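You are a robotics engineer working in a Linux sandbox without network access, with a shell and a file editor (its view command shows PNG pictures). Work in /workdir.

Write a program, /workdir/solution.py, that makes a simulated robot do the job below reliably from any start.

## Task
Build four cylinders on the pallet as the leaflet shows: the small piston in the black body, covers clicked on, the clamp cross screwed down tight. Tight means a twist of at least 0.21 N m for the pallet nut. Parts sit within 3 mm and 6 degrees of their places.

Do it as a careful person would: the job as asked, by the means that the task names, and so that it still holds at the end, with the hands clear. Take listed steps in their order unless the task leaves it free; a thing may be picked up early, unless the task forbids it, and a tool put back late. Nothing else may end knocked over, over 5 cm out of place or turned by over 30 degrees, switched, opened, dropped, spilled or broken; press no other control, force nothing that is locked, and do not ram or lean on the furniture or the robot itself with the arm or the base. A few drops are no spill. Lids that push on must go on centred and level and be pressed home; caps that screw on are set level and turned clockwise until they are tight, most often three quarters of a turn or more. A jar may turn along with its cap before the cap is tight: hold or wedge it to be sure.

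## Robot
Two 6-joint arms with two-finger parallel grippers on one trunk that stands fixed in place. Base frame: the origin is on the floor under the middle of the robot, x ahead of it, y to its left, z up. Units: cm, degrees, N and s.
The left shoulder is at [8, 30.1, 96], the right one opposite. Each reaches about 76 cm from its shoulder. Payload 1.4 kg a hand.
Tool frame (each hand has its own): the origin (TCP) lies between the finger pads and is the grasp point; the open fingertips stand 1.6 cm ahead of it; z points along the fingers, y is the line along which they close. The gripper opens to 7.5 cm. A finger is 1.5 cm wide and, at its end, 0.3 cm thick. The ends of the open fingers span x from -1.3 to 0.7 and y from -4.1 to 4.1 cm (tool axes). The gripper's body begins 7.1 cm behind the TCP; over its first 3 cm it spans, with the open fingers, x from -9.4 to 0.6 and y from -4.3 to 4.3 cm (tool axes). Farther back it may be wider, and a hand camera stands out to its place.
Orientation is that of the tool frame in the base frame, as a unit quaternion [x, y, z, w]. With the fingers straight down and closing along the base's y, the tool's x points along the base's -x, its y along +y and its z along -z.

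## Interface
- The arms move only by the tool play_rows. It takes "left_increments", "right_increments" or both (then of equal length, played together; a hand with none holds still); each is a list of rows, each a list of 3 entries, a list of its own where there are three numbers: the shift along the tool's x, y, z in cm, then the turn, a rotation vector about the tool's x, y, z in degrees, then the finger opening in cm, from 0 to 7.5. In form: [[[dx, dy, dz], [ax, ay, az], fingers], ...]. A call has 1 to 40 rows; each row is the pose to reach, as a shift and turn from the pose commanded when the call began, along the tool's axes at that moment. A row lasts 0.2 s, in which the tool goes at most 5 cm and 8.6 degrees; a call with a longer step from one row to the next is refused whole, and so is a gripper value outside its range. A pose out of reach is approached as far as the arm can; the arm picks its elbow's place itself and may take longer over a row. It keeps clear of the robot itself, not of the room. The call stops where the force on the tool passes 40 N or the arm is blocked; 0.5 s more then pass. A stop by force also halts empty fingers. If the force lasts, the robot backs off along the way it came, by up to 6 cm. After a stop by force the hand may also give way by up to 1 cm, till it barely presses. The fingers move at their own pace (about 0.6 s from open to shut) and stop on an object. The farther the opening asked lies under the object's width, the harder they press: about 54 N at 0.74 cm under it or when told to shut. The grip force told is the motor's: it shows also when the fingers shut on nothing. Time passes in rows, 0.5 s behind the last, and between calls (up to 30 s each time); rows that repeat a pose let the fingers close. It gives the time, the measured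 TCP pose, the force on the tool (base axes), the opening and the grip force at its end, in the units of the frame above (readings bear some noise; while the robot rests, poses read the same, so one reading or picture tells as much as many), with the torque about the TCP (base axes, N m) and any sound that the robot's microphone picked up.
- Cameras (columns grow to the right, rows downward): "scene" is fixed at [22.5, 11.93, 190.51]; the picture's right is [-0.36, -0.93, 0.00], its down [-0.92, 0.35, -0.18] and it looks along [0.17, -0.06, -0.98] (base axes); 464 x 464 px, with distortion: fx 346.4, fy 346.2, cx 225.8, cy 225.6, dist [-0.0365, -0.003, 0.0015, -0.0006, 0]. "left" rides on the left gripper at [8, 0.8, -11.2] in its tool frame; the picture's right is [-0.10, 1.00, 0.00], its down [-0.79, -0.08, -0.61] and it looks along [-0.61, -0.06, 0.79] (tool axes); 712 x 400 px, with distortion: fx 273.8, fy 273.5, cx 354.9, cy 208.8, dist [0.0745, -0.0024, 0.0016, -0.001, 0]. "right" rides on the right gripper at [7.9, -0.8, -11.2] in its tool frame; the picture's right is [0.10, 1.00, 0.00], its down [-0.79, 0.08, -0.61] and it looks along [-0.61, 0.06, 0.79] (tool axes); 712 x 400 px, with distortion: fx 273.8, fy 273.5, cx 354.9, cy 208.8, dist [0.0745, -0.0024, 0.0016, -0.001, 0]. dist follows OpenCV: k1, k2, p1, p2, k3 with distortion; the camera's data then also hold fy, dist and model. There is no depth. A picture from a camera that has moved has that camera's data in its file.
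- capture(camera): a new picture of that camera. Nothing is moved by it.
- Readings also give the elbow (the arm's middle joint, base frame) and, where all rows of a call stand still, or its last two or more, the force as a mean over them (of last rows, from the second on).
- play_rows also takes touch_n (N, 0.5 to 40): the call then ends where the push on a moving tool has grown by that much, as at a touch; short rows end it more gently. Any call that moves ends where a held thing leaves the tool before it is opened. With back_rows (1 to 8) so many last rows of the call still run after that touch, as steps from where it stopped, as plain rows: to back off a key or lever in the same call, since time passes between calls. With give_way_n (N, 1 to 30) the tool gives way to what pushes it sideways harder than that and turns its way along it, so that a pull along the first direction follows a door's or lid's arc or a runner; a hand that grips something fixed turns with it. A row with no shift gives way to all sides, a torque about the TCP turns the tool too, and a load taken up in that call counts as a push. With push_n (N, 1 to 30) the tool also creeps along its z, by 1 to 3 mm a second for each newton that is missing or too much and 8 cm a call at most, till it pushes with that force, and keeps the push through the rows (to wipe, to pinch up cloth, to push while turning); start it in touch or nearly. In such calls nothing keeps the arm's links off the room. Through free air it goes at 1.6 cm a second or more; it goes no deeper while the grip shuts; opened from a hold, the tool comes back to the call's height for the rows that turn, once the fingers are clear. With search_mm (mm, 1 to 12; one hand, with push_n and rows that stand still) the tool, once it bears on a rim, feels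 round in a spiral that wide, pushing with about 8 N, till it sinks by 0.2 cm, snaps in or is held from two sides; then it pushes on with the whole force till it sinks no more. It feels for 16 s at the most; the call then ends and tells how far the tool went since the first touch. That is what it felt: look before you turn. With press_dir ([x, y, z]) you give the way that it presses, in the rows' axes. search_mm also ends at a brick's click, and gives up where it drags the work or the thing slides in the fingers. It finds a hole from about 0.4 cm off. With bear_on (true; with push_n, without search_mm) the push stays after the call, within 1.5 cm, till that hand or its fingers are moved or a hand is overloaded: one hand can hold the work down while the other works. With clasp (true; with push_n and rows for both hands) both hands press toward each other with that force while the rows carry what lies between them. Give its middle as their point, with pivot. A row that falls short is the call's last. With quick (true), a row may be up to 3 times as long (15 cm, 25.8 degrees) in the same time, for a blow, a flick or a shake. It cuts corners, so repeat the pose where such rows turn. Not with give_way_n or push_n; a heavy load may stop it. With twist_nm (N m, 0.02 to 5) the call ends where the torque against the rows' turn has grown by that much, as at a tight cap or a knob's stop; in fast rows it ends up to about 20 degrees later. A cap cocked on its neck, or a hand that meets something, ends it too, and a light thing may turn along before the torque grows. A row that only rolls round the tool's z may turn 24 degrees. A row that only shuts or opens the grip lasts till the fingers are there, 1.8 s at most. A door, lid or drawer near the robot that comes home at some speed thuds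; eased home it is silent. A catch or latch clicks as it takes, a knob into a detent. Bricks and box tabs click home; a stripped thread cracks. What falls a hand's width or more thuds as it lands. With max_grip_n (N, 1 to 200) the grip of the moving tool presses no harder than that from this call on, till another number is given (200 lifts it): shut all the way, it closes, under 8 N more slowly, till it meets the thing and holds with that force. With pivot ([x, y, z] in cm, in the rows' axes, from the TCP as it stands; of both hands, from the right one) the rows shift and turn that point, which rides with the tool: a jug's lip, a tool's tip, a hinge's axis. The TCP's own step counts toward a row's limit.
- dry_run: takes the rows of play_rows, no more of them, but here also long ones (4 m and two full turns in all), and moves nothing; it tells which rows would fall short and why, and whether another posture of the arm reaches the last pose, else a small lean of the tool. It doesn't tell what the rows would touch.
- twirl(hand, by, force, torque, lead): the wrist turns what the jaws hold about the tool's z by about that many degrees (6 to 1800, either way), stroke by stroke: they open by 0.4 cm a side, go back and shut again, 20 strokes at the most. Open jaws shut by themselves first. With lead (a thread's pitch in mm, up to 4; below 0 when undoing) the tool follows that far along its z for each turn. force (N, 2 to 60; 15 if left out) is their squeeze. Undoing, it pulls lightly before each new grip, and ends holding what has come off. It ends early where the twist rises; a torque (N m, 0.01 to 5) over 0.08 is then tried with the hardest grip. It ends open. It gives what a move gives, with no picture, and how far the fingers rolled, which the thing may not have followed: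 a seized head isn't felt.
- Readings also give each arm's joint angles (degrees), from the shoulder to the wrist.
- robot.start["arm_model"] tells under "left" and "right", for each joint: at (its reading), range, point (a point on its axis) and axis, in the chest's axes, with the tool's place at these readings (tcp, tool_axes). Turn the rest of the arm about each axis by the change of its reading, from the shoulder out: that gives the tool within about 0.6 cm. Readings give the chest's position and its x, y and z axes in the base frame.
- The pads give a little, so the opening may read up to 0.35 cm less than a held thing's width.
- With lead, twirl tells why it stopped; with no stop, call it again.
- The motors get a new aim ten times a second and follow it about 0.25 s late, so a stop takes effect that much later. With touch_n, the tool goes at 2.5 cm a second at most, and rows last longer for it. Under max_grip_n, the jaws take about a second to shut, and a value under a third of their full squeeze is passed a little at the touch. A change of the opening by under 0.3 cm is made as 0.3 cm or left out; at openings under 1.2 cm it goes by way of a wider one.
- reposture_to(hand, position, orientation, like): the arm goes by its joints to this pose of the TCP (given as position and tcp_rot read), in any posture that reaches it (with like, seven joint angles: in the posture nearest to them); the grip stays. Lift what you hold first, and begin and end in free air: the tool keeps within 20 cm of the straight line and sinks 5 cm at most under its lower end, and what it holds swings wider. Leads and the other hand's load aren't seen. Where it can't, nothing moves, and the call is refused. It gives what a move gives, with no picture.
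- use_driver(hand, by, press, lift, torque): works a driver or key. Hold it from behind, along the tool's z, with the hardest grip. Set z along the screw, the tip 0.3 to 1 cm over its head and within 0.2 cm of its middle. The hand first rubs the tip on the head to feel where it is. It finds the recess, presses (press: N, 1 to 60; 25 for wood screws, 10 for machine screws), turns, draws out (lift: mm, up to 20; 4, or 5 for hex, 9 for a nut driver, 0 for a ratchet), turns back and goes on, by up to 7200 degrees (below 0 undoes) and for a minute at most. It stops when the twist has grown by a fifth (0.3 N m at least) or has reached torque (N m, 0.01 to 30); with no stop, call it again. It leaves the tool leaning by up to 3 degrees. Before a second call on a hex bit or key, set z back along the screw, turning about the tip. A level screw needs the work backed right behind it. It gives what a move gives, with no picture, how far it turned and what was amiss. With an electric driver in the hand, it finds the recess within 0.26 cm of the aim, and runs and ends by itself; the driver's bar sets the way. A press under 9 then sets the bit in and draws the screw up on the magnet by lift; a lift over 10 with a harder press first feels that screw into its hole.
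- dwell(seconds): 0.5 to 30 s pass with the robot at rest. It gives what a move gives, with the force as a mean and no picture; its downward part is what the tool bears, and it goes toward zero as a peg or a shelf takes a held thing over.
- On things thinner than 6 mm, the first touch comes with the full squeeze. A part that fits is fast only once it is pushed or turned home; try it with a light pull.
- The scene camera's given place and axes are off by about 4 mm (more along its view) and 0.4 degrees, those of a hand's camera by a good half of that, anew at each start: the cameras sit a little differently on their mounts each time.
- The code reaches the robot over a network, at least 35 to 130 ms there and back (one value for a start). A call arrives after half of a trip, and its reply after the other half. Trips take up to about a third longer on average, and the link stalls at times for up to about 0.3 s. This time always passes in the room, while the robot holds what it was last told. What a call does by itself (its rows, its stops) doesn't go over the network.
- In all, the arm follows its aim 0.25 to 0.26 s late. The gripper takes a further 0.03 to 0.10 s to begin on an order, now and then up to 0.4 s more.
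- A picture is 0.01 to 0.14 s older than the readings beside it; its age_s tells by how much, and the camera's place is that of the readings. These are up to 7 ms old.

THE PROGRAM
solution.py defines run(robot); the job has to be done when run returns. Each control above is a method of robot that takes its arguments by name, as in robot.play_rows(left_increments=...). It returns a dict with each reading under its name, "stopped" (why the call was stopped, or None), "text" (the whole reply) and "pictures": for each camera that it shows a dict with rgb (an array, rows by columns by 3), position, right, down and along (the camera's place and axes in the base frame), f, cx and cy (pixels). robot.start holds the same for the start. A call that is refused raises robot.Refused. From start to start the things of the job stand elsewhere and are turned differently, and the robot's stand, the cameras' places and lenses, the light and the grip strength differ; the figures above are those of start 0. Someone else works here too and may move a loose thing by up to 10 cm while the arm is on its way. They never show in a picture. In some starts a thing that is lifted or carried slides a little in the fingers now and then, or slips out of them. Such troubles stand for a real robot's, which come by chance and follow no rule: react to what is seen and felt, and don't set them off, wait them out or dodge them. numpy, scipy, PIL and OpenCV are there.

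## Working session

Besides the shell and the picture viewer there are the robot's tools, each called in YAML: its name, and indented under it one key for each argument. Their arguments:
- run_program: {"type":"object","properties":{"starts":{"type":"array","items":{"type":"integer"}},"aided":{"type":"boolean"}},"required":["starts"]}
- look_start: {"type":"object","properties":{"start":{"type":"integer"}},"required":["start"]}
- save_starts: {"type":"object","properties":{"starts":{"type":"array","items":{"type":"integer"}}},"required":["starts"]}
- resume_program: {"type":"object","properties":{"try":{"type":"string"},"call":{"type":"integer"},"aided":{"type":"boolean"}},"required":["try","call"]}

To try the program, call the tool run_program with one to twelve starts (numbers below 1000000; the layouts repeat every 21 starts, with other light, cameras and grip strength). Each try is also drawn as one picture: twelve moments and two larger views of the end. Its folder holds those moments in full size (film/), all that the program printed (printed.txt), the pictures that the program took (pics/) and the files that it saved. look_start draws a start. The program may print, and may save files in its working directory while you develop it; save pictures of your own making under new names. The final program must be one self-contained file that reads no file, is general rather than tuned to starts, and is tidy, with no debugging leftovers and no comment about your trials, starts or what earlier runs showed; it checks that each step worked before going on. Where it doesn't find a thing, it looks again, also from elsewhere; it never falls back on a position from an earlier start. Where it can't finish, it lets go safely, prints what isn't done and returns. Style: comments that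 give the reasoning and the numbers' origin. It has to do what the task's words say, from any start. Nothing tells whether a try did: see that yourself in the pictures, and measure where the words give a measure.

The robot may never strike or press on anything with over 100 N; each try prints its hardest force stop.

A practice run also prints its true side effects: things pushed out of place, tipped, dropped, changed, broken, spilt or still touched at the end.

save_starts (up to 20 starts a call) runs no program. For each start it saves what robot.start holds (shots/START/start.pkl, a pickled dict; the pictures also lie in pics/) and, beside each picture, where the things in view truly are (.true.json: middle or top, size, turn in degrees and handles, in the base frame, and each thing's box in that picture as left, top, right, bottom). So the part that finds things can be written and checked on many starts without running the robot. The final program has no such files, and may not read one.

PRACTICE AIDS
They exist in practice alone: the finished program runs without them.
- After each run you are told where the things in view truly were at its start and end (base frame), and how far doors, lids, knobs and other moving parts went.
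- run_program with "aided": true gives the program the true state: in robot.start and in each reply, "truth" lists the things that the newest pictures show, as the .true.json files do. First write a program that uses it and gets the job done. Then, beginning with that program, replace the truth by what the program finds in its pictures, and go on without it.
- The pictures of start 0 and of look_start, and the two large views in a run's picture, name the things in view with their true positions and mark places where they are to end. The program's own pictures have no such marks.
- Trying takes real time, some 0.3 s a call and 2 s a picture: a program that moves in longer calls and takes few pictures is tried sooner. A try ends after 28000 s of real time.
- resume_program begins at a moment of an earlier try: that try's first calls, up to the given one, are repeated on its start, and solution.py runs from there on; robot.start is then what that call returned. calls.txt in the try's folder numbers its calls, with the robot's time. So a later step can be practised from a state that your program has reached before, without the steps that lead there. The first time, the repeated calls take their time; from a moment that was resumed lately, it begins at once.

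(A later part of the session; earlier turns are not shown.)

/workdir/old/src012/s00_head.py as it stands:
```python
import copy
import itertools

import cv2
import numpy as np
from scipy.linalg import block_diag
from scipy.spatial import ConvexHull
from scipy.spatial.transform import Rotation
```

```bash
cd /workdir && cat src/s80_job.py | head -620
```

```text
# ---------------------------------------------------------------- the job


def note(*words):
    pass


class Seat:
    """Where a part belongs: over a point of another thing.  Heights are those of its underside in that thing's frame:
    at home, where it first meets something on the way down, and where the fingers let it go.  From up to slack above
    that, it falls or is pressed the rest of the way."""

    def __init__(self, kind, parent, spot, home, entry, release=None, slack=0.3):
        self.kind, self.parent, self.spot, self.slack = kind, parent, spot, slack
        self.home, self.entry, self.release = home, entry, home if release is None else release
        self.thing = None

    @classmethod
    def on_bench(cls, kind, at):
        return cls(kind, Thing(None, at, None), (0, 0), 0, 0)

    def at(self, height):
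        return self.parent.at @ pose((*self.spot, height))


class Job:
    # Where each hand looks from: the bearing (outward) and distance from its arm's root, the height, the yaw off that
    # bearing and the tilt.  The first views show the base plate, and the postures differ enough to tell the errors.
    OUTLOOKS = ((-25, 47, 92, -25, 15), (-38, 41, 95, 0, 5), (-48, 32, 95, 25, -8), (-12, 27, 95, 0, -12),
                (22, 33, 95, 10, 0), (3, 45, 95, 0, 12))
    PARK = (25, 30, 97, 0, 0)

    def __init__(self, robot):
        self.world = World()
        self.arms = [Arm(robot, self.world, name) for name in ("left", "right")]
        self.planner = Planner(self.world, self.arms)
        self.parked, self.drawn = set(), []

    @staticmethod
    def outlook(arm, bearing, distance, height, yaw, tilt):
        place = root_of(arm.side) * [1, 1, 0] + turn(UP * arm.side * bearing)[:, 0] * distance + UP * height
        return pose(place, orient(arm.side * (bearing + yaw), tilt))

    def park(self, arm):
        if arm not in self.parked:
            arm.travel(self.outlook(arm, *self.PARK), self.planner.room())
            self.parked.add(arm)

    def travel(self, arm, goal, opening=None):
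        """Only one arm works at a time; the other waits at its own side."""
        self.park(self.arms[arm is self.arms[0]])
        self.parked.discard(arm)
        arm.travel(goal, self.planner.room(), opening)

    def survey(self):
        """Finds each camera's place on its hand, the base plate, the arms' errors and the parts."""
        world = self.world
        # The hands start high above the bench, but one may be in the other's way.
        for arm in self.arms:
            arm.play(line(arm.aim, self.outlook(arm, *self.PARK), 4.6))
        for arm in self.arms:
            pictures = []
            for outlook in self.OUTLOOKS:
                rows = line(arm.aim, self.outlook(arm, *outlook), 4.6)
                arm.play(rows + rows[-1:])
                pictures.append(arm.picture())
            arm.play(line(arm.aim, self.outlook(arm, *self.PARK), 4.6))
            self.parked.add(arm)
            arm.eye.mount, share = fit_mount([Picture(data) for data, _ in pictures], arm.eye.given_mount, arm.width)
            note("mount", step_of(arm.eye.given_mount @ inv(arm.eye.mount)), share)
            for data, reading in pictures:
                view = world.open_view(arm.eye, data, reading)
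                if not world.all_of(BASE):
                    world.discover(view, [BASE])
                if world.all_of(BASE):
                    world.all_of(BASE)[0].placed = True
                    world.learn(view)
                    new = world.discover(view, KINDS[1:])
                    note("new", [(t.kind.name, t.at[:2, 3]) for t in new])
        note("counts", [(k.name, len(world.all_of(k))) for k in KINDS if len(world.all_of(k)) != k.count])

    def look(self, arm, scatter=None):
        """A picture from where the hand is.  What isn't where it was, or is still missing, is looked for in it."""
        view = arm.look(scatter)
        kinds = [kind for kind in KINDS if sum(not t.misses for t in self.world.all_of(kind)) < kind.count]
        if kinds:
            new = self.world.discover(view, kinds)
            note("looked for", [k.name for k in kinds], "new", [(t.kind.name, t.at[:2, 3]) for t in new])
        return view

    def look_at(self, place, yaw=0, scatter=None):
        """A picture of a place on the bench, taken from 15 cm before it by the nearer arm."""
        arm = min(self.arms, key=lambda arm: norm((place[:2] - root_of(arm.side)[:2])) - 6 * (arm not in self.parked))
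        out = place[:2] - root_of(arm.side)[:2]
        bearing = np.degrees(np.arctan2(out[1], out[0]))
        distance = np.clip(norm(out) - 8, 26, 58)
        # The camera, 8 cm behind and 11 cm above the tool, looks 38 degrees farther ahead than the fingers point.
        tilt = np.clip(np.degrees(np.arctan2(norm(out) - distance + 8, 25)) - 30 + np.clip(distance - 42, 0, 20), -15, 30)
        at = self.outlook(arm, arm.side * bearing, distance, 89, 0, tilt)
        spin = upright(*place[:2], 0, yaw) @ inv(upright(*place[:2], 0))
        self.travel(arm, arm.within_reach(spin @ at), 7.5)
        return self.look(arm, scatter)

    def free(self, kind):
        return [t for t in self.world.all_of(kind) if not t.placed]

    def find(self, kind):
        """Looks for a part where one was last seen, then all over the bench, and then again from other sides."""
        near = [place + by for place in self.world.gone.get(kind, [])[-2:] for by in ((0, 0), (-7, 7), (-7, -7), (8, 0))]
        bench = [(x, y) for y in (52, 32, 12, -8, -28, -48) for x in (30, 48, 66)]
        for yaw in (0, 35, -35):
            for place in near + bench:
                self.look_at(np.array(place, float), yaw)
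                if any(not t.misses for t in self.free(kind)):
                    return
        raise Trouble(f"no {kind.name} is to be seen")

    def choose(self, seat, askew):
        """The first hop for the free part of the right kind that is easiest to bring."""
        if all(t.misses for t in self.free(seat.kind)):
            for thing in self.free(seat.kind):
                self.world.gone.setdefault(seat.kind, []).append(thing.at[:2, 3])
            self.find(seat.kind)
        goal, rise = seat.at(seat.release), seat.entry - seat.release + HOVER
        things = [thing for thing in self.free(seat.kind) if not thing.misses]
        hop = cheapest(self.planner.plan(thing, goal, rise, False, askew) for thing in things)
        if not (hop and hop.cost < HOP_COST + 2):
            hop = (cheapest(self.planner.plan(thing, goal, rise, True, askew) for thing in things)
                   or cheapest(map(self.planner.make_way, things)))
        if not hop:
            raise Trouble(f"no {seat.kind.name} is within reach")
        return hop

    def take(self, hop):
        """Takes the part up.  Returns False where it or its neighbours weren't where they had been seen."""
        thing, arm, kind, eye = hop.thing, hop.arm, hop.thing.kind, hop.arm.eye
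        note("HOP", thing.kind.name, thing.at[:2, 3], arm.name, "cost %.1f" % hop.cost, "tilt %.0f" % (180 - lean_of(hop.axes)), "yaw %.0f" % (yaw_of(hop.axes) % 360 - 180), "deep %.1f" % hop.grip.point[2], hop.goal[:3, 3], hop.last)
        planned = thing.at

        def grip():
            return arm.within_reach(hop.grip.pose(thing.at, hop.axes), 51.55)

        def as_planned():
            view = self.look(arm)
            gap = self.planner.room_round(thing).clearance(grip(), hand_points(arm.width, eye.mount))
            note("gap", gap, "miss", (arm.tool() - grip())[:3, 3])
            return (view.shows(thing) and thing in self.world.things and thing.kind is kind and gap > 0.1
                    and norm((thing.at - planned)[:2, 3]) < 1.5)

        self.world.stir(thing, 0.1)
        self.travel(arm, arm.within_reach(moved(grip(), UP * max(4.5, kind.height - hop.grip.height + 1.5))), kind.width + TAKE_GAP)
        if not as_planned():
            return False
        if arm.go(moved(grip(), UP * 0.5), 1.2):
            raise Trouble(f"the hand met something over the {kind.name}")
        arm.settle(grip(), 0.08, 0.08)
        if not as_planned():
            return False
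        arm.settle(grip(), 0.1, 0.1)
        arm.grip(0)
        if not -0.5 < arm.width - kind.width < 0.2:
            arm.grip(kind.width + TAKE_GAP)
            thing.misses += 1
            return False
        # The fingers centre the part between them.
        hold = inv(arm.tool()) @ thing.at
        axis_at_pads = carry(hold, UP * (hop.grip.height + 0.7))
        note("taken", kind.name, "width", arm.width, "off", axis_at_pads)
        eye.load, eye.hold = thing, moved(hold, (0, -axis_at_pads[1], 0))
        eye.taken = eye.hold
        arm.go(moved(arm.tool(), UP * 1.2), 0.6, learn=0)
        self.look(arm)
        return True

    def insert(self, arm, seat, yaw):
        """Lowers the part in the fingers onto its seat, turned to about that yaw."""
        eye, kind = arm.eye, seat.kind
        outward = unit((seat.at(0)[:3, 3] - root_of(arm.side)) * [1, 1, 0])

        def aim(height):
            at = seat.at(height)
            return upright(*at[:3, 3] + offset, yaw + (wrap(yaw_of(at) - yaw, kind.period) if kind.period else 0)) @ inv(eye.hold)

        # On a rim the soft arm slides outward sooner than inward, so the first aim lies a little short.
        offset = -0.05 * outward
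        self.travel(arm, arm.within_reach(aim(seat.entry + HOVER)))
        for along, across in ((-0.05, 0), (-0.05, 0), (-0.25, 0), (0.15, 0), (-0.05, 0.22), (-0.05, -0.22)):
            offset = along * outward + across * np.cross(UP, outward)
            self.line_up(arm, lambda above: aim(seat.entry + above))
            first = max(seat.entry - 0.6, seat.release)
            if self.lower(arm, aim, first, min(seat.slack, 0.3)):
                # From here on the part is guided.  Pulling it up again could lift what it sits in.
                if first > seat.release:
                    self.lower(arm, aim, seat.release, seat.slack)
                return
            arm.go(arm.within_reach(aim(seat.entry + HOVER + 0.3)), 0.8, learn=0)
        raise Trouble(f"the {kind.name} doesn't go in")

    def line_up(self, arm, aim):
        """Comes down in steps to just over the seat, each step making up for what the last one missed.  Friction holds
        the joints back by the same amount only while they keep their direction, so a miss at the end means a new run."""
        for last_run in (False, False, True):
            self.look(arm)
            arm.go(aim(1.35), 0.5)
            arm.go(aim(0.9), 0.5)
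            self.look(arm)
            arm.go(aim(0.55), 0.5, 0.7)
            arm.go(aim(0.22), 0.5, 0.6)
            miss = (arm.tool() - aim(0.22))[:3, 3]
            note("m4", miss)
            if norm(miss[:2]) < 0.13 or last_run:
                return
            arm.go(arm.within_reach(aim(HOVER + 0.3)), 0.8, learn=0)

    def lower(self, arm, aim, goal, slack):
        """Goes down till the part is within slack of the goal's height.  Returns False if it stays held up."""
        def above():
            return (arm.tool() - aim(goal))[2, 3]

        for attempt in range(3):
            if attempt == 2:
                # It may have slid down in the fingers, and be lower than it is thought to be.
                self.look(arm)
            if attempt and above() > slack:
                note("wiggle", above())
                arm.wiggle(aim(goal + above()))
            stopped = arm.go(aim(goal - 0.05), 0.35, learn=0)
            note("down to", goal, (arm.tool() - aim(goal))[:3, 3])
            if stopped or above() < slack:
                return not stopped
        return False

    def let_go(self, arm, gap=LEAVE_GAP):
        thing = arm.eye.load
        self.world.put(thing, arm.tool() @ arm.eye.hold, 0.1)
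        arm.eye.load = None
        arm.grip(thing.kind.width + gap)

    def press(self, arm, thing, forces):
        """Presses on the part's top with both fingertips, harder and harder till it snaps.  Returns the arm it used."""
        opening, top = thing.kind.press
        arm, axes = self.planner.press_posture(thing.at[:3, 3] + UP * top, opening, arm)
        snaps = arm.snaps

        def aim(above):
            return tip_pose(thing.at[:3, 3] + UP * (top + above), axes)

        note("PRESS", thing.kind.name, arm.name, "tilt %.0f" % (180 - lean_of(aim(0))))
        self.travel(arm, arm.within_reach(aim(HOVER + 0.6)), opening)
        self.look(arm, {thing: UNSEATED})
        for above in (1.4, 0.8, 0.3):
            arm.go(aim(above), 0.5)
        arm.wiggle(aim(0))
        rest = arm.aim
        for force in forces:
            stopped = arm.play(line(arm.aim, arm.pushing(aim(-0.1), -UP * force), 0.9, 2.5))
            note("pressed", force, (arm.tool() - aim(0))[:3, 3])
            if arm.snaps > snaps or stopped:
                break
        if not arm.halted:
            arm.play(line(arm.aim, rest, 1.5))
        arm.rise(3.0)
        return arm

    def snaps(self):
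        return sum(arm.snaps for arm in self.arms)

    def seen_at(self, arm, thing):
        """The part's pose as the hand over it sees it, or else from two other sides; None if it isn't there."""
        view = self.look(arm, {thing: UNSEATED})
        for yaw in (30, -30):
            if thing not in view.poses or not view.shows(thing):
                view = self.look_at(thing.at[:2, 3], yaw, {thing: UNSEATED})
        return view.poses.get(thing) if view.shows(thing) else None

    def seated(self, arm, thing, seat, snaps):
        """Looks whether the part that was let go sits at home, and presses it down while it doesn't."""
        kind = thing.kind
        if kind is SPRING:
            view = self.look(arm)
            note("spring", self.world.confirm(view, SPRING, seat.at(seat.home), [thing])[:2])
            return True
        for attempt in range(4):
            at = self.seen_at(arm, thing)
            if at is None:
                note("NOT SEEN", kind.name)
                break
            off = (at - seat.at(seat.home))[:3, 3]
            note("stands", kind.name, off, "lean %.1f" % lean_of(at))
            clicked = kind is not COVER or self.snaps() > snaps or attempt and off[2] < 0.1
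            # The task allows 0.3 cm and 6 degrees; a picture tells them to 0.1 cm and a degree.
            if clicked and norm(off[:2]) < 0.25 and off[2] < 0.2 and lean_of(at) < 4:
                thing.at[2, 3] = seat.at(seat.home)[2, 3]
                return True
            thing.at[2, 3] = max(at[2, 3], seat.at(seat.home)[2, 3])
            if attempt == 3 or not kind.press:
                break
            # Covers snap at 15 to 25 N; whatever else hangs needs only a nudge.
            arm = self.press(arm, thing, (12, 16, 20, 24, 28) if kind is COVER else (4 + 3 * attempt,))
            if self.snaps() > snaps:
                thing.at[2, 3] = seat.at(seat.home)[2, 3]
        thing.placed, thing.misses = False, int(at is None)
        return False

    def start_thread(self, arm):
        """Turns the nut up to 60 degrees in the grip that brought it, so that it can be let go."""
        arcs = [arm.tool() @ arm.eye.hold @ upright(0, 0, -0.15, -by) @ inv(arm.eye.hold) for by in np.arange(7.5, 61, 7.5)]
        stretch, spare = arm.strain(np.array(arcs))
        count = max(1, np.cumprod((stretch < 50.5) & (spare > 3)).sum())
        arm.play([arm.trimmed(arm.errors.read(arm.within_reach(at))) for at in arcs[:count]], twist_nm=0.15)

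    def screw_down(self, nut, seat):
        """Turns the nut clockwise about the post, stroke by stroke, till it is tight."""
        arm, tilt, end, start = self.planner.strokes(seat.at(seat.home)[:3, 3])

        def yaw_now():
            return wrap(yaw_of(arm.tool()) + 180)

        def at(yaw, up=0.0):
            return Grip(NUT).pose(pose((*seat.at(0)[:2, 3], nut.at[2, 3] + up)), orient(yaw, tilt))

        def arc(yaws, up=0.0):
            return [arm.trimmed(arm.errors.read(at(yaw, up))) for yaw in yaws]

        def steps(to, step):
            return np.linspace(yaw_now(), to, int(abs(to - yaw_now()) / step) + 2)[1:]

        note("strokes", arm.name, tilt, start, end)
        self.travel(arm, arm.within_reach(at(start, 3.0)), NUT.width + SWING_GAP)
        self.look(arm, {nut: UNSEATED})
        arm.go(at(start, 0.4), 0.8)
        idle, twists, turned = [], [], 0.0
        # The thread is 0.75 cm long at a pitch of 0.125 cm: six turns.
        while turned < 9 * 360:
            view = self.look(arm, {nut: UNSEATED})
            nut.at[2, 3] = view.poses.get(nut, nut.at)[2, 3]
            note("STROKE", "turned %.0f" % turned, "height %.2f" % (nut.at - seat.parent.at)[2, 3], idle[-1:])
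            arm.settle(at(start), 0.12, 0.2, 3)
            arm.grip(0)
            if not -0.5 < arm.width - NUT.width < 0.2:
                raise Trouble("the fingers missed the nut")
            # The twist grows by 0.017 N m a degree once the nut bears, so the last bit is felt in small steps.
            if twists or arm.play(arc(steps(end, 7.5), -0.15), twist_nm=0.15):
                for _ in range(40):
                    if yaw_now() < end + 3 or np.mean(([0, 0] + twists)[-2:]) > TIGHT:
                        break
                    arm.play(arc([yaw_now() - 4 - 6 * max(twists[-1:] + [0])]))
                    twists.append(arm.torque[2] - np.median(idle or [0.05]))
                    note("twist", yaw_now(), twists[-1])
            else:
                idle.append(arm.torque[2])
            stroke, tight = start - yaw_now(), np.mean(([0, 0] + twists)[-2:]) > TIGHT
            if twists:
                arm.play([arm.reading])
                twists = twists if twists[-1] > 0.1 else []
            arm.grip(NUT.width + SWING_GAP)
            turned += stroke
            nut.at[2, 3] = max(nut.at[2, 3] - 0.125 * stroke / 360, seat.at(seat.home)[2, 3])
            if tight:
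                arm.rise(3.5)
                return arm
            arm.play(arc(np.r_[steps(start - 6, 8.0), start - 2, start, start]))
        raise Trouble("the nut doesn't get tight")

    def deliver(self, hop, seat):
        """Carries the part in the fingers to its seat and lets it go there."""
        thing, arm = hop.thing, hop.arm
        try:
            self.insert(arm, seat, yaw_of(hop.goal))
            if thing.kind is NUT:
                self.start_thread(arm)
        except Dropped:
            # If it was already on its way into the seat, it has most likely fallen in.
            off = (arm.tool() @ arm.eye.hold - seat.at(seat.entry))[:3, 3]
            if norm(off[:2]) > 0.3 or off[2] > 0:
                raise
        self.let_go(arm)
        thing.placed = True
        self.world.stir(seat.parent, 0.03)
        if thing.kind not in (COVER, NUT):
            thing.at[2, 3] = seat.at(seat.home)[2, 3]
        arm.rise(3.5)

    def put_down(self, arm, at):
        """Stands the part in the fingers on the bench."""
        thing = arm.eye.load
        self.insert(arm, Seat.on_bench(thing.kind, at), yaw_of(at))
        self.let_go(arm)
        thing.at[2, 3] = at[2, 3]
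        arm.rise(3.5)
        self.look(arm)

    def recover(self, arm, origin):
        """Gets the hand empty and clear after a trouble: a part that it still holds goes back where it came from."""
        for _ in range(3):
            thing = arm.eye.load
            try:
                if thing and arm.width < thing.kind.width - 0.6:
                    thing.at, arm.eye.load = upright(*(arm.tool() @ arm.eye.hold)[:2, 3], TABLE_Z), None
                    self.world.forget(thing)
                    note("DROPPED", thing.kind.name, thing.at[:2, 3], (arm.tool() @ arm.eye.hold)[2, 3], arm.text.split("chest axes")[-1])
                    arm.rise(3.0)
                    self.look(arm)
                    self.look_at(thing.at[:2, 3])
                    return
                if not thing:
                    arm.grip(arm.width + 0.6)
                arm.rise(3.0)
                self.look(arm)
                if thing:
                    self.put_down(arm, origin)
                return
            except Trouble as trouble:
                note("RECOVER", trouble)
        if arm.eye.load:
            arm.go(moved(arm.tool(), UP * (TABLE_Z - (arm.tool() @ arm.eye.hold)[2, 3])), 0.5, touch_n=6)
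            self.let_go(arm)
            arm.rise(5.0)

    def carry_out(self, hop, seat=None):
        if self.take(hop):
            self.deliver(hop, seat) if hop.last else self.put_down(hop.arm, hop.goal)

    def clear_up(self, origin):
        for busy in self.arms:
            if busy not in self.parked:
                self.recover(busy, origin)

    def bring(self, seat):
        """Brings a part to its seat.  After a failure, grips from another side are liked best."""
        hop, failures, snaps = None, 0, self.snaps()
        for _ in range(16):
            if not (hop and hop.thing.placed):
                hop = self.choose(seat, (0, 30, -30)[failures % 3])
            thing = hop.thing
            try:
                if not thing.placed:
                    self.carry_out(hop, seat)
                if thing.placed and self.seated(self.screw_down(thing, seat) if seat.kind is NUT else hop.arm, thing, seat, snaps):
                    seat.thing = thing
                    return
            except Trouble as trouble:
                note("FAILURE", trouble)
                failures += 1
                self.clear_up(thing.at)
                if failures == 6:
                    raise
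        raise Trouble(f"the {seat.kind.name} doesn't stay in its place")

    def draw_in(self):
        """Brings those parts nearer that the growing work could put out of reach."""
        for _ in range(8):
            room = self.planner.final_room()
            far = [t for t in self.world.standing() if not (t.placed or t.misses or t.kind is PALLET) and self.drawn.count(t) < 2
                   and self.planner.least_cost(t.kind, t.at, room) > HOP_COST]
            hop = cheapest(map(self.planner.make_way, far))
            if not hop:
                return
            self.drawn.append(hop.thing)
            try:
                self.carry_out(hop)
            except Trouble as trouble:
                note("FAILURE", trouble)
                self.clear_up(hop.thing.at)

    def fill(self, seats):
        """The far seats come first, so that the hand needn't reach over what it has just placed."""
        self.draw_in()
        for seat in sorted(seats, key=lambda seat: -seat.at(0)[0, 3]):
            self.bring(seat)
        return [seat.thing for seat in seats]

    def build(self):
        middle, rod_top = (0, 0), BORE_FLOOR + LARGE_PISTON.height
        [pallet] = self.fill([Seat(PALLET, self.world.all_of(BASE)[0], middle, BASE_TOP, 2.51)])
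        bodies = self.fill([Seat(BODIES[stuff], pallet, spot, DECK, 1.56) for spot, stuff in NESTS])
        self.fill([Seat(SMALL_PISTON if body.kind is BODIES[BLACK] else LARGE_PISTON, body, middle, BORE_FLOOR, 2.8, slack=0.8) for body in bodies])
        self.fill([Seat(SPRING, body, middle, BORE_FLOOR + HEAD_TOP, rod_top, BODY_TOP) for body in bodies])
        self.fill([Seat(COVER, body, middle, BODY_TOP - PLUG, rod_top, BODY_TOP - 0.15) for body in bodies])
        self.fill([Seat(CROSS, pallet, middle, 4.9, POST_TOP)])
        self.fill([Seat(NUT, pallet, middle, 7.12, POST_TOP, 7.8, 0.2)])

    def finish(self):
        try:
            self.build()
            print("done")
        except Trouble as trouble:
            print("not done:", trouble)
            note("TROUBLE", trouble)
        for arm in self.arms:
            if not arm.eye.load:
                self.park(arm)


# How far a part that was just let go may be from where it should be: cm and degrees.
UNSEATED = np.array([0.05, 0.05, 0.3, 1.5, 1.5, 0.3])
TIGHT = 0.36


def run(robot):
    job = Job(robot)
    job.survey()
    job.finish()
```

```bash
cd /workdir && cat src/s00_head.py src/s10_geom.py src/s30_parts.py src/s60_world.py
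```

```text
import copy
import itertools
import re

import cv2
import numpy as np
from scipy.linalg import block_diag
from scipy.spatial import ConvexHull
from scipy.spatial.transform import Rotation

# ---------------------------------------------------------------- poses
# A pose is a 4 x 4 matrix, in cm.  Angles are in degrees unless a name says otherwise.

UP = np.array([0.0, 0.0, 1.0])
inv = np.linalg.inv
norm = np.linalg.norm


def turn(vector):
    return cv2.Rodrigues(np.radians(np.array(vector, float)))[0]


def turn_of(matrix):
    return np.degrees(Rotation.from_matrix(matrix[:3, :3]).as_rotvec())


def pose(place=(0, 0, 0), axes=np.eye(3)):
    out = np.eye(4)
    out[:3, :3], out[:3, 3] = axes, place
    return out


def step_pose(step):
    """The pose for six numbers: a shift and a rotation vector."""
    return pose(step[:3], turn(step[3:]))


def step_of(at):
    return np.r_[at[:3, 3], turn_of(at)]


def upright(x, y, z, yaw=0.0):
    return pose((x, y, z), turn([0, 0, yaw]))


def moved(at, by):
    return pose(at[:3, 3] + by, at[:3, :3])


def carry(at, points):
    return np.asarray(points, float) @ at[:3, :3].T + at[:3, 3]


def yaw_of(at):
    return np.degrees(np.arctan2(at[1, 0], at[0, 0]))


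def wrap(angle, period=360.0):
    return (angle + period / 2) % period - period / 2


def unit(v):
    return v / np.maximum(norm(v, axis=-1, keepdims=True), 1e-12)


def lean_of(at):
    return np.degrees(np.arccos(np.clip(at[2, 2], -1, 1)))


def leaning(at):
    """The turn that takes the vertical straight to the pose's z."""
    return turn(unit(np.cross(UP, at[:3, 2])) * lean_of(at))


def ring(radius, z, count, first=0.0, last=None):
    """Points on a level circle, or on its arc between two angles."""
    a = np.radians(np.linspace(first, first + 360, count, endpoint=False) if last is None else np.linspace(first, last, count))
    return np.c_[radius * np.cos(a), radius * np.sin(a), np.full(count, z)]


# ---------------------------------------------------------------- the parts
# Sizes are measured from hand-camera pictures.  Each part's frame has its origin in the middle of its underside.

TABLE_Z = 74.0
BASE_TOP = 1.0
DECK = 0.8
BODY_TOP = 3.18
BORE_FLOOR = 0.4
HEAD_TOP = 0.72
PLUG = 0.52
COVER_TOP = 1.39
HUB_TOP = 2.2
POST_TOP = 8.1
PINS = ((6.6, 0.0), (-6.6, 0.0))
# The pallet's x points to its large hole.  The leaflet wants each body in the ring of its own colour.
NESTS = (((3.4, 3.4), BLACK), ((3.4, -3.4), RED), ((-3.4, -3.4), SILVER), ((-3.4, 3.4), RED))
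# The lowest edge of a standing part shows this far above the surface that it stands on.
FOOT = 0.03


class Kind:
    """One sort of part.

    columns: upright cylinders (x, y, radius, top) that contain it.
    grip: its width between the fingers, and the usual and the greatest height of the lowest finger corner over its underside.
    press: the opening at which both fingertips stand on it, and the height of the face that they stand on.
    period: the turn that leaves it looking the same; 0 for a round part.
    """

    def __init__(self, name, count, shape, columns, grip=(0, 0, 0), press=None, period=0):
        self.name, self.count, self.shape, self.period = name, count, shape, period
        self.columns = np.array(columns, float)
        (self.width, *self.finger_heights), self.press = grip, press
        self.radius = (norm(self.columns[:, :2], axis=1) + self.columns[:, 2]).max()
        self.height = self.columns[:, 3].max()
        self.probes, self.around = [], None

    def shows(self, around, *probes):
        """What tells it in a picture: points of bare wood round it, and groups of points with their colour."""
        self.around, self.probes = np.array(around, float), [(colour, np.array(at, float)) for colour, at in probes]
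        return self


def plate_columns(half_x, half_y, top):
    """A rectangle, filled with columns that stand out of it by 0.3 cm at most."""
    return [(x, y, 1.3, top) for x in np.linspace(1 - half_x, half_x - 1, int(half_x) + 2)
            for y in np.linspace(1 - half_y, half_y - 1, int(half_y) + 2)]


def frame_points(half_x, half_y, z):
    return [(x * half_x, y * half_y, z) for x in (-1, -0.5, 0, 0.5, 1) for y in (-1, -0.4, 0.4, 1) if 1 in (abs(x), abs(y))]


def near_side(radius):
    """Bench points round the foot of a round part, on the side of the camera (its +x)."""
    return ring(radius, 0, 9, -100, 100)


def make_base():
    shape = Shape().slab(PLATE, rounded(10.0, 7.2, 0.2), FOOT, BASE_TOP)
    for at, r in zip(PINS, (0.595, 0.395)):
        shape.lathe(STEEL, [(r, BASE_TOP), (r, 2.22), (r - 0.16, 2.51), (0, 2.51)], at)
    for x in (-9.2, 9.2):
        for y in (-6.4, 6.4):
            shape.lathe(STEEL, [(0.38, 1.21), (0, 1.21)], (x, y))
    columns = plate_columns(10.0, 7.2, 1.2) + [(x, y, 0.6, 2.5) for x, y in PINS]
    return Kind("base plate", 1, shape, columns, period=360).shows(
        frame_points(12.2, 9.2, 0), ("dark grey", frame_points(8.2, 5.6, 1) + frame_points(4, 3, 1)))


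def make_pallet():
    shape = Shape().slab(WHITE, rounded(7.91, 6.2, 0.5), FOOT, DECK)
    for at, stuff in NESTS:
        shape.lathe(stuff, [(2.45, DECK), (2.45, 1.56), (2.18, 1.56), (2.06, 1.44), (2.06, DECK)], at)
    for at, r in zip(PINS, (0.645, 0.445)):
        shape.lathe(HOLE, [(r, DECK + 0.005), (0, DECK + 0.005)], at)
    shape.lathe(SILVER, [(0.8, DECK), (0.8, 4.95), (0.4, 4.95), (0.4, 7.8), (0.295, POST_TOP), (0, POST_TOP)])
    columns = (plate_columns(7.9, 6.2, DECK) + [(x, y, 2.45, 1.56) for (x, y), _ in NESTS]
               + [(0, 0, 0.8, 4.95), (0, 0, 0.4, POST_TOP)])
    return Kind("pallet", 1, shape, columns, (1.6, 2.2, 3.8), (2.8, DECK), 360).shows(
        frame_points(9.2, 7.5, 0), ("white", [(x, y, DECK) for (x, y), _ in NESTS] + [(0, 4.5, DECK), (0, -4.5, DECK)]),
        ("not wood", frame_points(7.0, 5.3, DECK)))


def make_body(name, count, stuff, top, wall):
    bore = 0.995 if stuff == BLACK else 1.295
    shape = Shape().lathe(stuff, [(0, FOOT), (1.98, FOOT), (1.98, BODY_TOP), (1.61, BODY_TOP), (1.61, 2.72),
                                  (bore + 0.19, 2.72), (bore, 2.53), (bore, BORE_FLOOR), (0, BORE_FLOOR)])
    beside = np.r_[ring(2.7, BODY_TOP, 2, 90), ring(2.7, 2.0, 2, 90)]
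    return Kind(name, count, shape, [(0, 0, 2.0, 3.2)], (4.0, 1.1, 2.2), (3.3, BODY_TOP)).shows(
        near_side(2.7), (top, np.r_[ring(1.7, BODY_TOP, 10), ring(0.8, BODY_TOP, 3)]), (wall, ring(1.7, 0.8, 7, -70, 70)),
        ("not " + (top if stuff == SILVER else wall), beside))


def make_piston(name, count, head, radius, rod, *probes):
    shape = Shape().lathe(head, [(0, FOOT), (radius, FOOT), (radius, HEAD_TOP), (0, HEAD_TOP)])
    shape.lathe(rod, [(0.495, HEAD_TOP), (0.495, 4.46), (0.365, 4.6), (0, 4.6)])
    columns = [(0, 0, radius, HEAD_TOP), (0, 0, 0.5, 4.6)]
    return Kind(name, count, shape, columns, (1.0, 3.15, 3.55), (0, 4.6)).shows(near_side(radius + 0.6), *probes)


def make_cross():
    shape = Shape().lathe(ORANGE, [(0.46, FOOT), (1.29, FOOT), (1.29, HUB_TOP), (0.46, HUB_TOP), (0.46, FOOT)])
    columns, spots, gaps = [(0, 0, 1.3, HUB_TOP)], [], []
    for (x, y), _ in NESTS:
        shape.lathe(ORANGE, [(0.735, FOOT), (1.29, FOOT), (1.29, 0.6), (0.735, 0.6), (0.735, FOOT)], (x, y))
        out, across = unit(np.array([x, y])), unit(np.array([-y, x]))
        arm = [out * a + across * b for a, b in ((1, -0.585), (3.9, -0.585), (3.9, 0.585), (1, 0.585))]
        shape.slab(ORANGE, np.array(arm), FOOT, 0.6)
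        columns += [(x, y, 1.3, 0.6)] + [(*(out * a), 0.7, 0.6) for a in (1.6, 2.4, 3.2)]
        spots += [(*(out * a + across * b), 0.4) for a, b in ((2.0, 0), (3.4, 0), (4.8, 1.0), (4.8, -1.0), (5.8, 0))]
        gaps += [(*(out * 6.9), 0), (*(out + across) * 2.9, 0)]
    return Kind("clamp cross", 1, shape, columns, (2.6, 0.8, 1.3), (1.7, HUB_TOP), 90).shows(gaps, ("orange", spots))


BASE, PALLET, CROSS = make_base(), make_pallet(), make_cross()
# Under a lamp the black body's top shines as brightly as the silver one's.  Only their walls tell them apart.
BODIES = {RED: make_body("red body", 2, RED, "red", "red"), BLACK: make_body("black body", 1, BLACK, "colourless", "coal"),
          SILVER: make_body("silver body", 1, SILVER, "grey", "mirror")}
LARGE_PISTON = make_piston("large piston", 3, BLACK, 1.245, STEEL, ("black", ring(0.9, 0.6, 9, -130, 130)),
                           ("not black", ring(1.6, 2.6, 2, 90)))
SMALL_PISTON = make_piston("small piston", 1, BRASS, 0.94, BRASS,
                           ("brass", np.r_[ring(0.6, 0.5, 4, -100, 100), np.outer((1.5, 2.2, 2.9, 3.6, 4.2), UP)]),
                           ("not brass", np.r_[ring(1.1, 2.8, 2, 90), ring(1.1, 3.6, 2, 90)]))
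SPRING = Kind("spring", 4, Shape().lathe(COIL, [(0, FOOT), (0.8, FOOT), (0.8, 1.48), (0, 1.48)]),
              [(0, 0, 0.8, 1.6)], (1.6, 0.35, 0.6)).shows(
    np.r_[near_side(1.35), ring(1.35, 1.2, 2, 90), [(-1.4, 0, 1.6)]],
    ("steel", np.r_[ring(0.6, 0.35, 4, -90, 90), ring(0.6, 0.8, 4, 45), ring(0.6, 1.3, 6)]))
COVER = Kind("cover", 4, Shape().lathe(BLUE, [(0.535, FOOT), (1.53, FOOT), (1.53, PLUG), (1.975, PLUG), (1.975, COVER_TOP),
                                              (0.535, COVER_TOP), (0.535, FOOT)]),
             [(0, 0, 2.0, 1.4)], (4.0, 0.62, 0.62), (2.5, COVER_TOP)).shows(near_side(2.6), ("blue", np.r_[ring(1.65, 1.3, 10), ring(1.0, 1.4, 4)]))
NUT = Kind("nut", 1, Shape().lathe(YELLOW, [(0.43, FOOT), (0.98, FOOT), (0.98, 0.35), (0.745, 0.35), (0.745, 1.45), (1.57, 1.45),
                                            (1.57, 2.6), (0.43, 2.6), (0.43, FOOT)]),
           [(0, 0, 1.6, 2.6)], (3.2, 1.0, 1.6)).shows(near_side(2.1), ("yellow", np.r_[ring(1.25, 2.5, 10), ring(1.3, 1.7, 3, -60, 60)]))
# Large and plain things come first, so that their pieces aren't taken for small ones.
KINDS = [BASE, PALLET, CROSS, COVER, *BODIES.values(), NUT, LARGE_PISTON, SMALL_PISTON, SPRING]
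TABLE = Shape().block(WOOD, [(x, y, z) for x in (-200, 200) for y in (-200, 200) for z in (-3, 0)])


# ---------------------------------------------------------------- what is where


class Thing:
    def __init__(self, kind, at, slot):
        self.kind, self.at, self.slot = kind, at, slot
        # How often in a row it hasn't shown where it should, and how bright its wall has looked.
        self.placed, self.misses, self.shades = False, 0, []


class Eye:
    """A hand's camera: its mount as given and as found, and the errors of the arm that carries it."""

    def __init__(self, side, given_mount, slot):
        self.errors, self.slot = Errors(side), slot
        self.given_mount = self.mount = given_mount
        self.gain, self.opening = None, 7.5
        # The thing in the fingers, its pose in the tool frame, and that pose when it was taken or had last slid.
        self.load = self.hold = self.taken = None

    def hold_doubt(self, spread):
        """A covariance for steps of the load in its own frame, from their spread at the pads: level along the pads, across
        them, and up.  Every part is gripped by a round wall, so it turns about its own axis as easily as between the pads."""
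        tool = inv(self.taken)
        across = unit(tool[:3, 1] * [1, 1, 0])
        pads = pose(carry(tool, PAD), np.c_[np.cross(across, UP), across, UP])
        slopes = np.array([step_of(pads @ step_pose(0.01 * e) @ inv(pads)) * 100 for e in np.eye(6)]).T
        return slopes * np.square(spread) @ slopes.T + np.diag([0, 0, 0, 0, 0, spread[4] ** 2])


class View:
    """What one picture told: per thing its pose, the share of its edges that were found, and how many there were."""

    def __init__(self, picture, eye, read):
        self.picture, self.eye, self.read = picture, eye, read
        self.poses, self.shares, self.counts = {}, {}, {}

    def camera(self, values=None):
        return self.eye.errors.true(self.read, values) @ self.eye.mount

    def hand(self):
        eye = self.eye
        return hand_solids(inv(eye.mount), eye.opening) + ([(eye.load.kind.shape, inv(eye.mount) @ eye.hold)] if eye.load else [])

    def shows(self, thing):
        return self.shares.get(thing, 0) >= least_share(thing.kind) and self.counts[thing] >= 4

    def astray(self):
        """Whether the things that can't have moved are well in view, and yet none of them fits."""
        fixed = [t for t, count in self.counts.items() if t.placed and t.kind in (BASE, PALLET, CROSS) and count > 30]
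        return bool(fixed) and not any(self.shows(t) for t in fixed)


def least_share(kind):
    """The share of its edges that a thing shows where it truly is.  Bare metal shows fewer."""
    return 0.45 if kind in (SPRING, BODIES[SILVER], LARGE_PISTON, SMALL_PISTON) else 0.55


class World:
    """A Kalman filter over both arms' errors and the x, y and yaw of all things, fed by the hands' pictures."""

    # What a single picture gets wrong about a thing however many edges it shows: cm and degrees.
    SCATTER = np.array([0.025, 0.025, 0.025, 0.15, 0.15, 0.15])
    # How well a part's pose at the pads is known when it has been taken, and when it may have slid between them.
    FIRM, LOOSE = (0.06, 0.05, 0.06, 0.4, 0.8, 0.4), (0.15, 0.06, 0.4, 0.6, 4.0, 0.6)

    def __init__(self):
        self.doubt = np.diag(np.tile(Errors.SPREAD, 2) ** 2)
        self.eyes, self.things = [], []
        # For each kind, the places that a part of it has gone from.
        self.gone = {}
        # The middles of 1 cm cells over all that the arms reach, and which of them have been seen as bare wood.
        self.cells = np.stack(np.meshgrid(np.arange(15.0, 90), np.arange(-70.0, 80), indexing="ij"), -1)
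        self.bare = np.zeros(self.cells.shape[:2], bool)

    def add_eye(self, side, given_mount):
        self.eyes.append(Eye(side, given_mount, len(self.eyes) * len(Errors.SPREAD)))
        return self.eyes[-1]

    def add(self, kind, at, spread):
        self.things.append(Thing(kind, at, len(self.doubt)))
        self.doubt = np.pad(self.doubt, (0, 3))
        self.put(self.things[-1], at, spread)
        return self.things[-1]

    def put(self, thing, at, spread):
        """The thing now stands upright here, give or take spread (cm)."""
        own = slice(thing.slot, thing.slot + 3)
        self.doubt[own] = self.doubt[:, own] = 0
        yaw_spread = min(np.degrees(spread / thing.kind.radius), 6.0) if thing.kind.period else 0.01
        self.doubt[own, own] = np.diag([spread, spread, yaw_spread]) ** 2
        thing.at, thing.misses = upright(*at[:3, 3], yaw_of(at)), 0

    def forget(self, thing):
        self.things.remove(thing)
        self.gone.setdefault(thing.kind, []).append(thing.at[:2, 3])

    def unsettle(self, eye):
        """The hand may be far from where it is thought to be, in this posture."""
        local = np.arange(len(Errors.SPREAD))[Errors.LOCAL] + eye.slot
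        self.doubt[local, local] += np.repeat([0.6, 1.5], 3) ** 2

    def stir(self, thing, spread):
        """The thing has been touched, and may have moved by that much."""
        self.doubt[[thing.slot, thing.slot + 1], [thing.slot, thing.slot + 1]] += spread ** 2

    def scatter(self, thing):
        return self.SCATTER * (4 if thing.kind is SPRING else 1)

    def standing(self):
        return [t for t in self.things if all(t is not eye.load for eye in self.eyes)]

    def all_of(self, kind):
        return [t for t in self.things if t.kind is kind]

    def open_view(self, eye, data, reading):
        """The camera's place is reckoned from the tool's reading, since it is by that reading that the hand is steered."""
        view = View(Picture(data, eye.gain), eye, reading)
        eye.gain = view.picture.gain
        errors = eye.errors
        q = joints_for(errors.side, view.read)[0]
        kept = errors.fading(q)
        local = np.arange(len(Errors.SPREAD))[Errors.LOCAL] + eye.slot
        errors.values[Errors.LOCAL] *= kept
        errors.posture = q
        self.doubt[local] *= kept
        self.doubt[:, local] *= kept
        self.doubt[local, local] += (1 - kept ** 2) * Errors.SPREAD[Errors.LOCAL] ** 2
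        return view

    def in_view(self, view):
        to_camera = inv(view.camera())
        found = []
        for thing in self.standing():
            middle = carry(to_camera @ thing.at, UP * thing.kind.height / 2)
            corners = carry(to_camera @ thing.at, np.r_[ring(thing.kind.radius, 0, 6), [UP * thing.kind.height]])
            if norm(middle) < 55 and (view.picture.inside(view.picture.project(corners), 0) & (corners[:, 2] > 3)).any():
                found.append(thing)
        return found

    def background(self, view, without=()):
        to_camera = inv(view.camera())
        return ([(t.kind.shape, to_camera @ t.at) for t in self.in_view(view) if t not in without and not t.misses]
                + [(TABLE, to_camera @ pose(UP * TABLE_Z))])

    def fit(self, view, things, scatter):
        """Fits the things to the view.  Returns the fit, and its unknowns' slopes and covariance."""
        eye, camera = view.eye, view.camera()
        to_camera, values = inv(camera), eye.errors.values
        slopes = np.zeros((6 + 6 * len(things), len(self.doubt)))
        for k, e in enumerate(np.eye(len(values))):
            slopes[:6, eye.slot + k] = step_of(inv(view.camera(values + 0.01 * e)) @ camera) * 100
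        for i, thing in enumerate(things):
            slopes[6 + 6 * i:8 + 6 * i, thing.slot:thing.slot + 2] = thing.at[:2, :2].T
            slopes[11 + 6 * i, thing.slot + 2] = 1
        spread = [[0.02] * 3 + [0.04] * 3] + [scatter.get(t, self.scatter(t)) for t in things]
        doubt = slopes @ self.doubt @ slopes.T + np.diag(np.concatenate(spread) ** 2)
        solids = [(t.kind.shape, to_camera @ t.at) for t in things]
        # The first search along each edge reaches over two standard deviations of where the things show.
        shifts = [np.sqrt(np.trace(doubt[:3, :3]) + np.trace(doubt[6 + 6 * i:9 + 6 * i, 6 + 6 * i:9 + 6 * i])) / norm(at[:3, 3])
                  for i, (_, at) in enumerate(solids)]
        pixels = 1.2 * view.picture.focal[0] * (max(shifts, default=0) + np.radians(np.sqrt(np.trace(doubt[3:6, 3:6]))))
        reaches = [r for r in (13, 8, 5) if r < 1.6 * pixels] + [4, 2]
        fit = Fit(view.picture, solids, doubt, self.background(view, things), view.hand(), reaches, int(min(pixels, 40)) if pixels > 8 else 0)
        return fit, slopes, doubt

    def fit_load(self, view):
        """Finds where the part sits in the fingers.  Its place on the bench told its distance from the camera better
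        than its size does, so that is kept unless the picture shows that it has slid."""
        eye = view.eye
        loose, firm = eye.hold_doubt(self.LOOSE), eye.hold_doubt(self.FIRM)
        down = inv(view.camera())[:3, :3] @ -UP
        fit = None
        # A part slides the way its weight pulls it, by up to a centimetre at a time, and its axis stays midway between
        # the fingers.  Such a fit is believed only where it shows clearly more edges.
        for slide, reaches in ((0, (4, 2)), (0, (8, 5, 3, 2)), (0.45, (5, 3, 2)), (0.9, (5, 3, 2)), (1.35, (5, 3, 2))):
            first = moved(inv(eye.mount) @ eye.taken, slide * down)
            other = Fit(view.picture, [(eye.load.kind.shape, first)], block_diag(1e-6 * np.eye(6), loose), self.background(view),
                        hand_solids(inv(eye.mount), eye.opening), reaches)
            centred = abs(carry(eye.mount @ other.poses[0], np.outer((0, 3), UP))[:, 1]).max() < 0.3
            if fit is None:
                fit, start, needed = other, eye.taken, other.shares[0] + 0.08
            elif centred and other.shares[0] > needed:
                fit, start, needed = other, eye.mount @ first, other.shares[0]
            if needed > 0.95:
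                break
        view.shares[eye.load], view.counts[eye.load], view.load_fit = fit.shares[0], fit.counts[0], fit
        if not view.shows(eye.load):
            return
        own = inv(fit.doubt[6:, 6:])
        noise = inv(own - 0.999 * inv(loose))
        seen = noise @ own @ fit.state[6:]
        noise += np.diag(self.scatter(eye.load) ** 2)
        surprise = seen @ np.linalg.solve(firm + noise, seen)
        slid = surprise > 16 or not np.allclose(start, eye.taken)
        doubt = loose if slid else firm
        eye.hold = start @ step_pose(doubt @ np.linalg.solve(doubt + noise, seen))
        note("    hold", "share %.2f/%d" % (fit.shares[0], fit.counts[0]), "surprise %.1f" % surprise, "loose", fit.state[6:], "used", step_of(inv(eye.taken) @ eye.hold))
        if slid:
            eye.taken = eye.hold

    def learn(self, view, scatter=None):
        """Fits all that the view should show, and takes what fits into the filter."""
        eye = view.eye
        if eye.load:
            self.fit_load(view)
        # A spring inside its body shows too little of itself.
        things = tried = [t for t in self.in_view(view) if not (t.placed and t.kind is SPRING)]
        for _ in range(3):
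            if not things:
                break
            fit, slopes, doubt = self.fit(view, things, scatter or {})
            for thing, share, count in zip(things, fit.shares, fit.counts):
                view.shares[thing], view.counts[thing] = share, count
            # A thing that doesn't fit has been moved, or is hidden by something unknown; it mustn't pull the rest.
            wrong = [t for t in things if view.counts[t] >= 4 and not view.shows(t)]
            if not wrong:
                self.update(view, things, fit, slopes, doubt)
                break
            things = [t for t in things if t not in wrong]
        for thing in tried:
            if view.counts[thing] >= 4:
                thing.misses = 0 if view.shows(thing) or thing.placed else thing.misses + 1
            if thing.kind in (BODIES[BLACK], BODIES[SILVER]) and view.shows(thing) and not thing.placed:
                self.judge_wall(view, thing)

    def judge_wall(self, view, body):
        """Black or silver: all views of the body's wall have a say."""
        camera = view.camera()
        facing = np.degrees(np.arctan2(*carry(inv(body.at), camera[:3, 3])[1::-1]))
        points = carry(inv(camera) @ body.at, np.concatenate([ring(1.98, z, 7, facing - 55, facing + 55) for z in (1.2, 2.4)]))
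        pixels = view.picture.project(points)
        seen = view.picture.inside(pixels) & (cast(self.background(view) + view.hand(), points / points[:, 2:])[0] > points[:, 2] - 0.3)
        if seen.sum() > 5:
            body.shades.append(np.median(view.picture.sample(view.picture.rgb, pixels[seen, None]).sum(-1)) / COLOUR[WOOD].sum())
            body.kind = BODIES[BLACK if np.median(body.shades) < BLACK_WALL else SILVER]

    def update(self, view, things, fit, slopes, doubt):
        eye = view.eye
        gain = self.doubt @ slopes.T @ inv(doubt)
        self.doubt -= gain @ (doubt - fit.doubt) @ gain.T
        self.doubt = (self.doubt + self.doubt.T) / 2
        change = gain @ fit.state
        # The errors act on the camera's pose not quite linearly; a second step makes up for that.
        own = slice(eye.slot, eye.slot + len(Errors.SPREAD))
        camera = view.camera()
        left_over = slopes[:6] @ change - step_of(inv(view.camera(eye.errors.values + change[own])) @ camera)
        change[own] += Errors.SPREAD ** 2 * (slopes[:6, own].T @ np.linalg.solve(slopes[:6, own] * Errors.SPREAD ** 2 @ slopes[:6, own].T, left_over))
        for other in self.eyes:
            other.errors.values += change[other.slot:other.slot + len(Errors.SPREAD)]
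        for thing in self.things:
            dx, dy, yaw = change[thing.slot:thing.slot + 3]
            thing.at = moved(thing.at, (dx, dy, 0)) @ upright(0, 0, 0, yaw)
        camera = view.camera()
        for thing, at in zip(things, fit.poses):
            view.poses[thing] = camera @ at
        view.fit = fit

    def confirm(self, view, kind, at, without=()):
        """Fits one part by itself near a pose.  Returns the share of its edges found, their number and its pose."""
        camera = view.camera()
        to_camera = inv(camera)
        room = self.background(view, without)
        # While the arm's errors are little known, the bench top's height and slope in the picture are so too.
        own = slice(view.eye.slot, view.eye.slot + 6)
        loose = np.sqrt(np.diag(self.doubt)[own] / Errors.SPREAD[:6] ** 2)[3:5].max()
        doubt = np.diag(np.r_[[0.01] * 6, 0.5, 0.5, 0.05 + 1.5 * loose, [0.2 + 4 * loose] * 2, 5.0 if kind.period else 0.01] ** 2)
        tries = []
        for yaw in (0, 180) if kind.period == 360 else (0,):
            fit = Fit(view.picture, [(kind.shape, to_camera @ at @ upright(0, 0, 0, yaw))], doubt, room, view.hand(),
                      reaches=(13, 8, 5, 3, 2) if kind.period else (4, 3, 2))
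            tries.append((fit.shares[0], fit.counts[0], camera @ fit.poses[0]))
        return max(tries, key=lambda found: found[0])

    def discover(self, view, kinds, middle=(52, 5), reach=62):
        """Adds the parts of these kinds that the view shows and that aren't known yet, and drops those that are gone."""
        camera = view.camera()
        to_camera = inv(camera)
        search = Search(view.picture, camera, self.background(view)[:-1] + view.hand())
        for thing in [t for t in self.standing() if t.misses]:
            _, _, radius, top = thing.kind.columns[0]
            if all(search.wood_at(carry(thing.at, ring(0.6 * radius, 0, 6))[:, :2], height).all() for height in (0, top)):
                self.forget(thing)
        new = []
        for kind in kinds:
            for at, score in search.places(kind, middle, reach):
                if score < (0.85 if kind is SPRING else 0.6):
                    continue
                share, count, at = self.confirm(view, kind, at)
                if share < least_share(kind) + 0.2 or count < (6 if kind is SPRING else 12):
                    continue
                # It is one of the missing ones, if it stands where that stood or there would be too many otherwise.
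                lost = sorted((t for t in self.all_of(kind) if t.misses), key=lambda t: norm(t.at[:2, 3] - at[:2, 3]))
                if lost and (norm(lost[0].at[:2, 3] - at[:2, 3]) < 2 * kind.radius or len(self.all_of(kind)) >= kind.count):
                    self.things.remove(lost[0])
                if all(norm(t.at[:2, 3] - at[:2, 3]) > max(t.kind.width, kind.width) / 2 + 0.5 for t in self.standing() if not t.misses):
                    new.append(self.add(kind, pose((*at[:2, 3], TABLE_Z), at[:3, :3]), 2.0 if kind is BASE else 0.4))
                    search.explain([(kind.shape, to_camera @ at)])
                    self.things = [t for t in self.things if not (t.misses and norm(t.at[:2, 3] - at[:2, 3]) < kind.width / 2 + 1)]
        near = norm(self.cells - camera[:2, 3], axis=-1) < 3.1 * (camera[2, 3] - TABLE_Z)
        self.bare[near] |= search.wood_at(self.cells[near])
        return new
```

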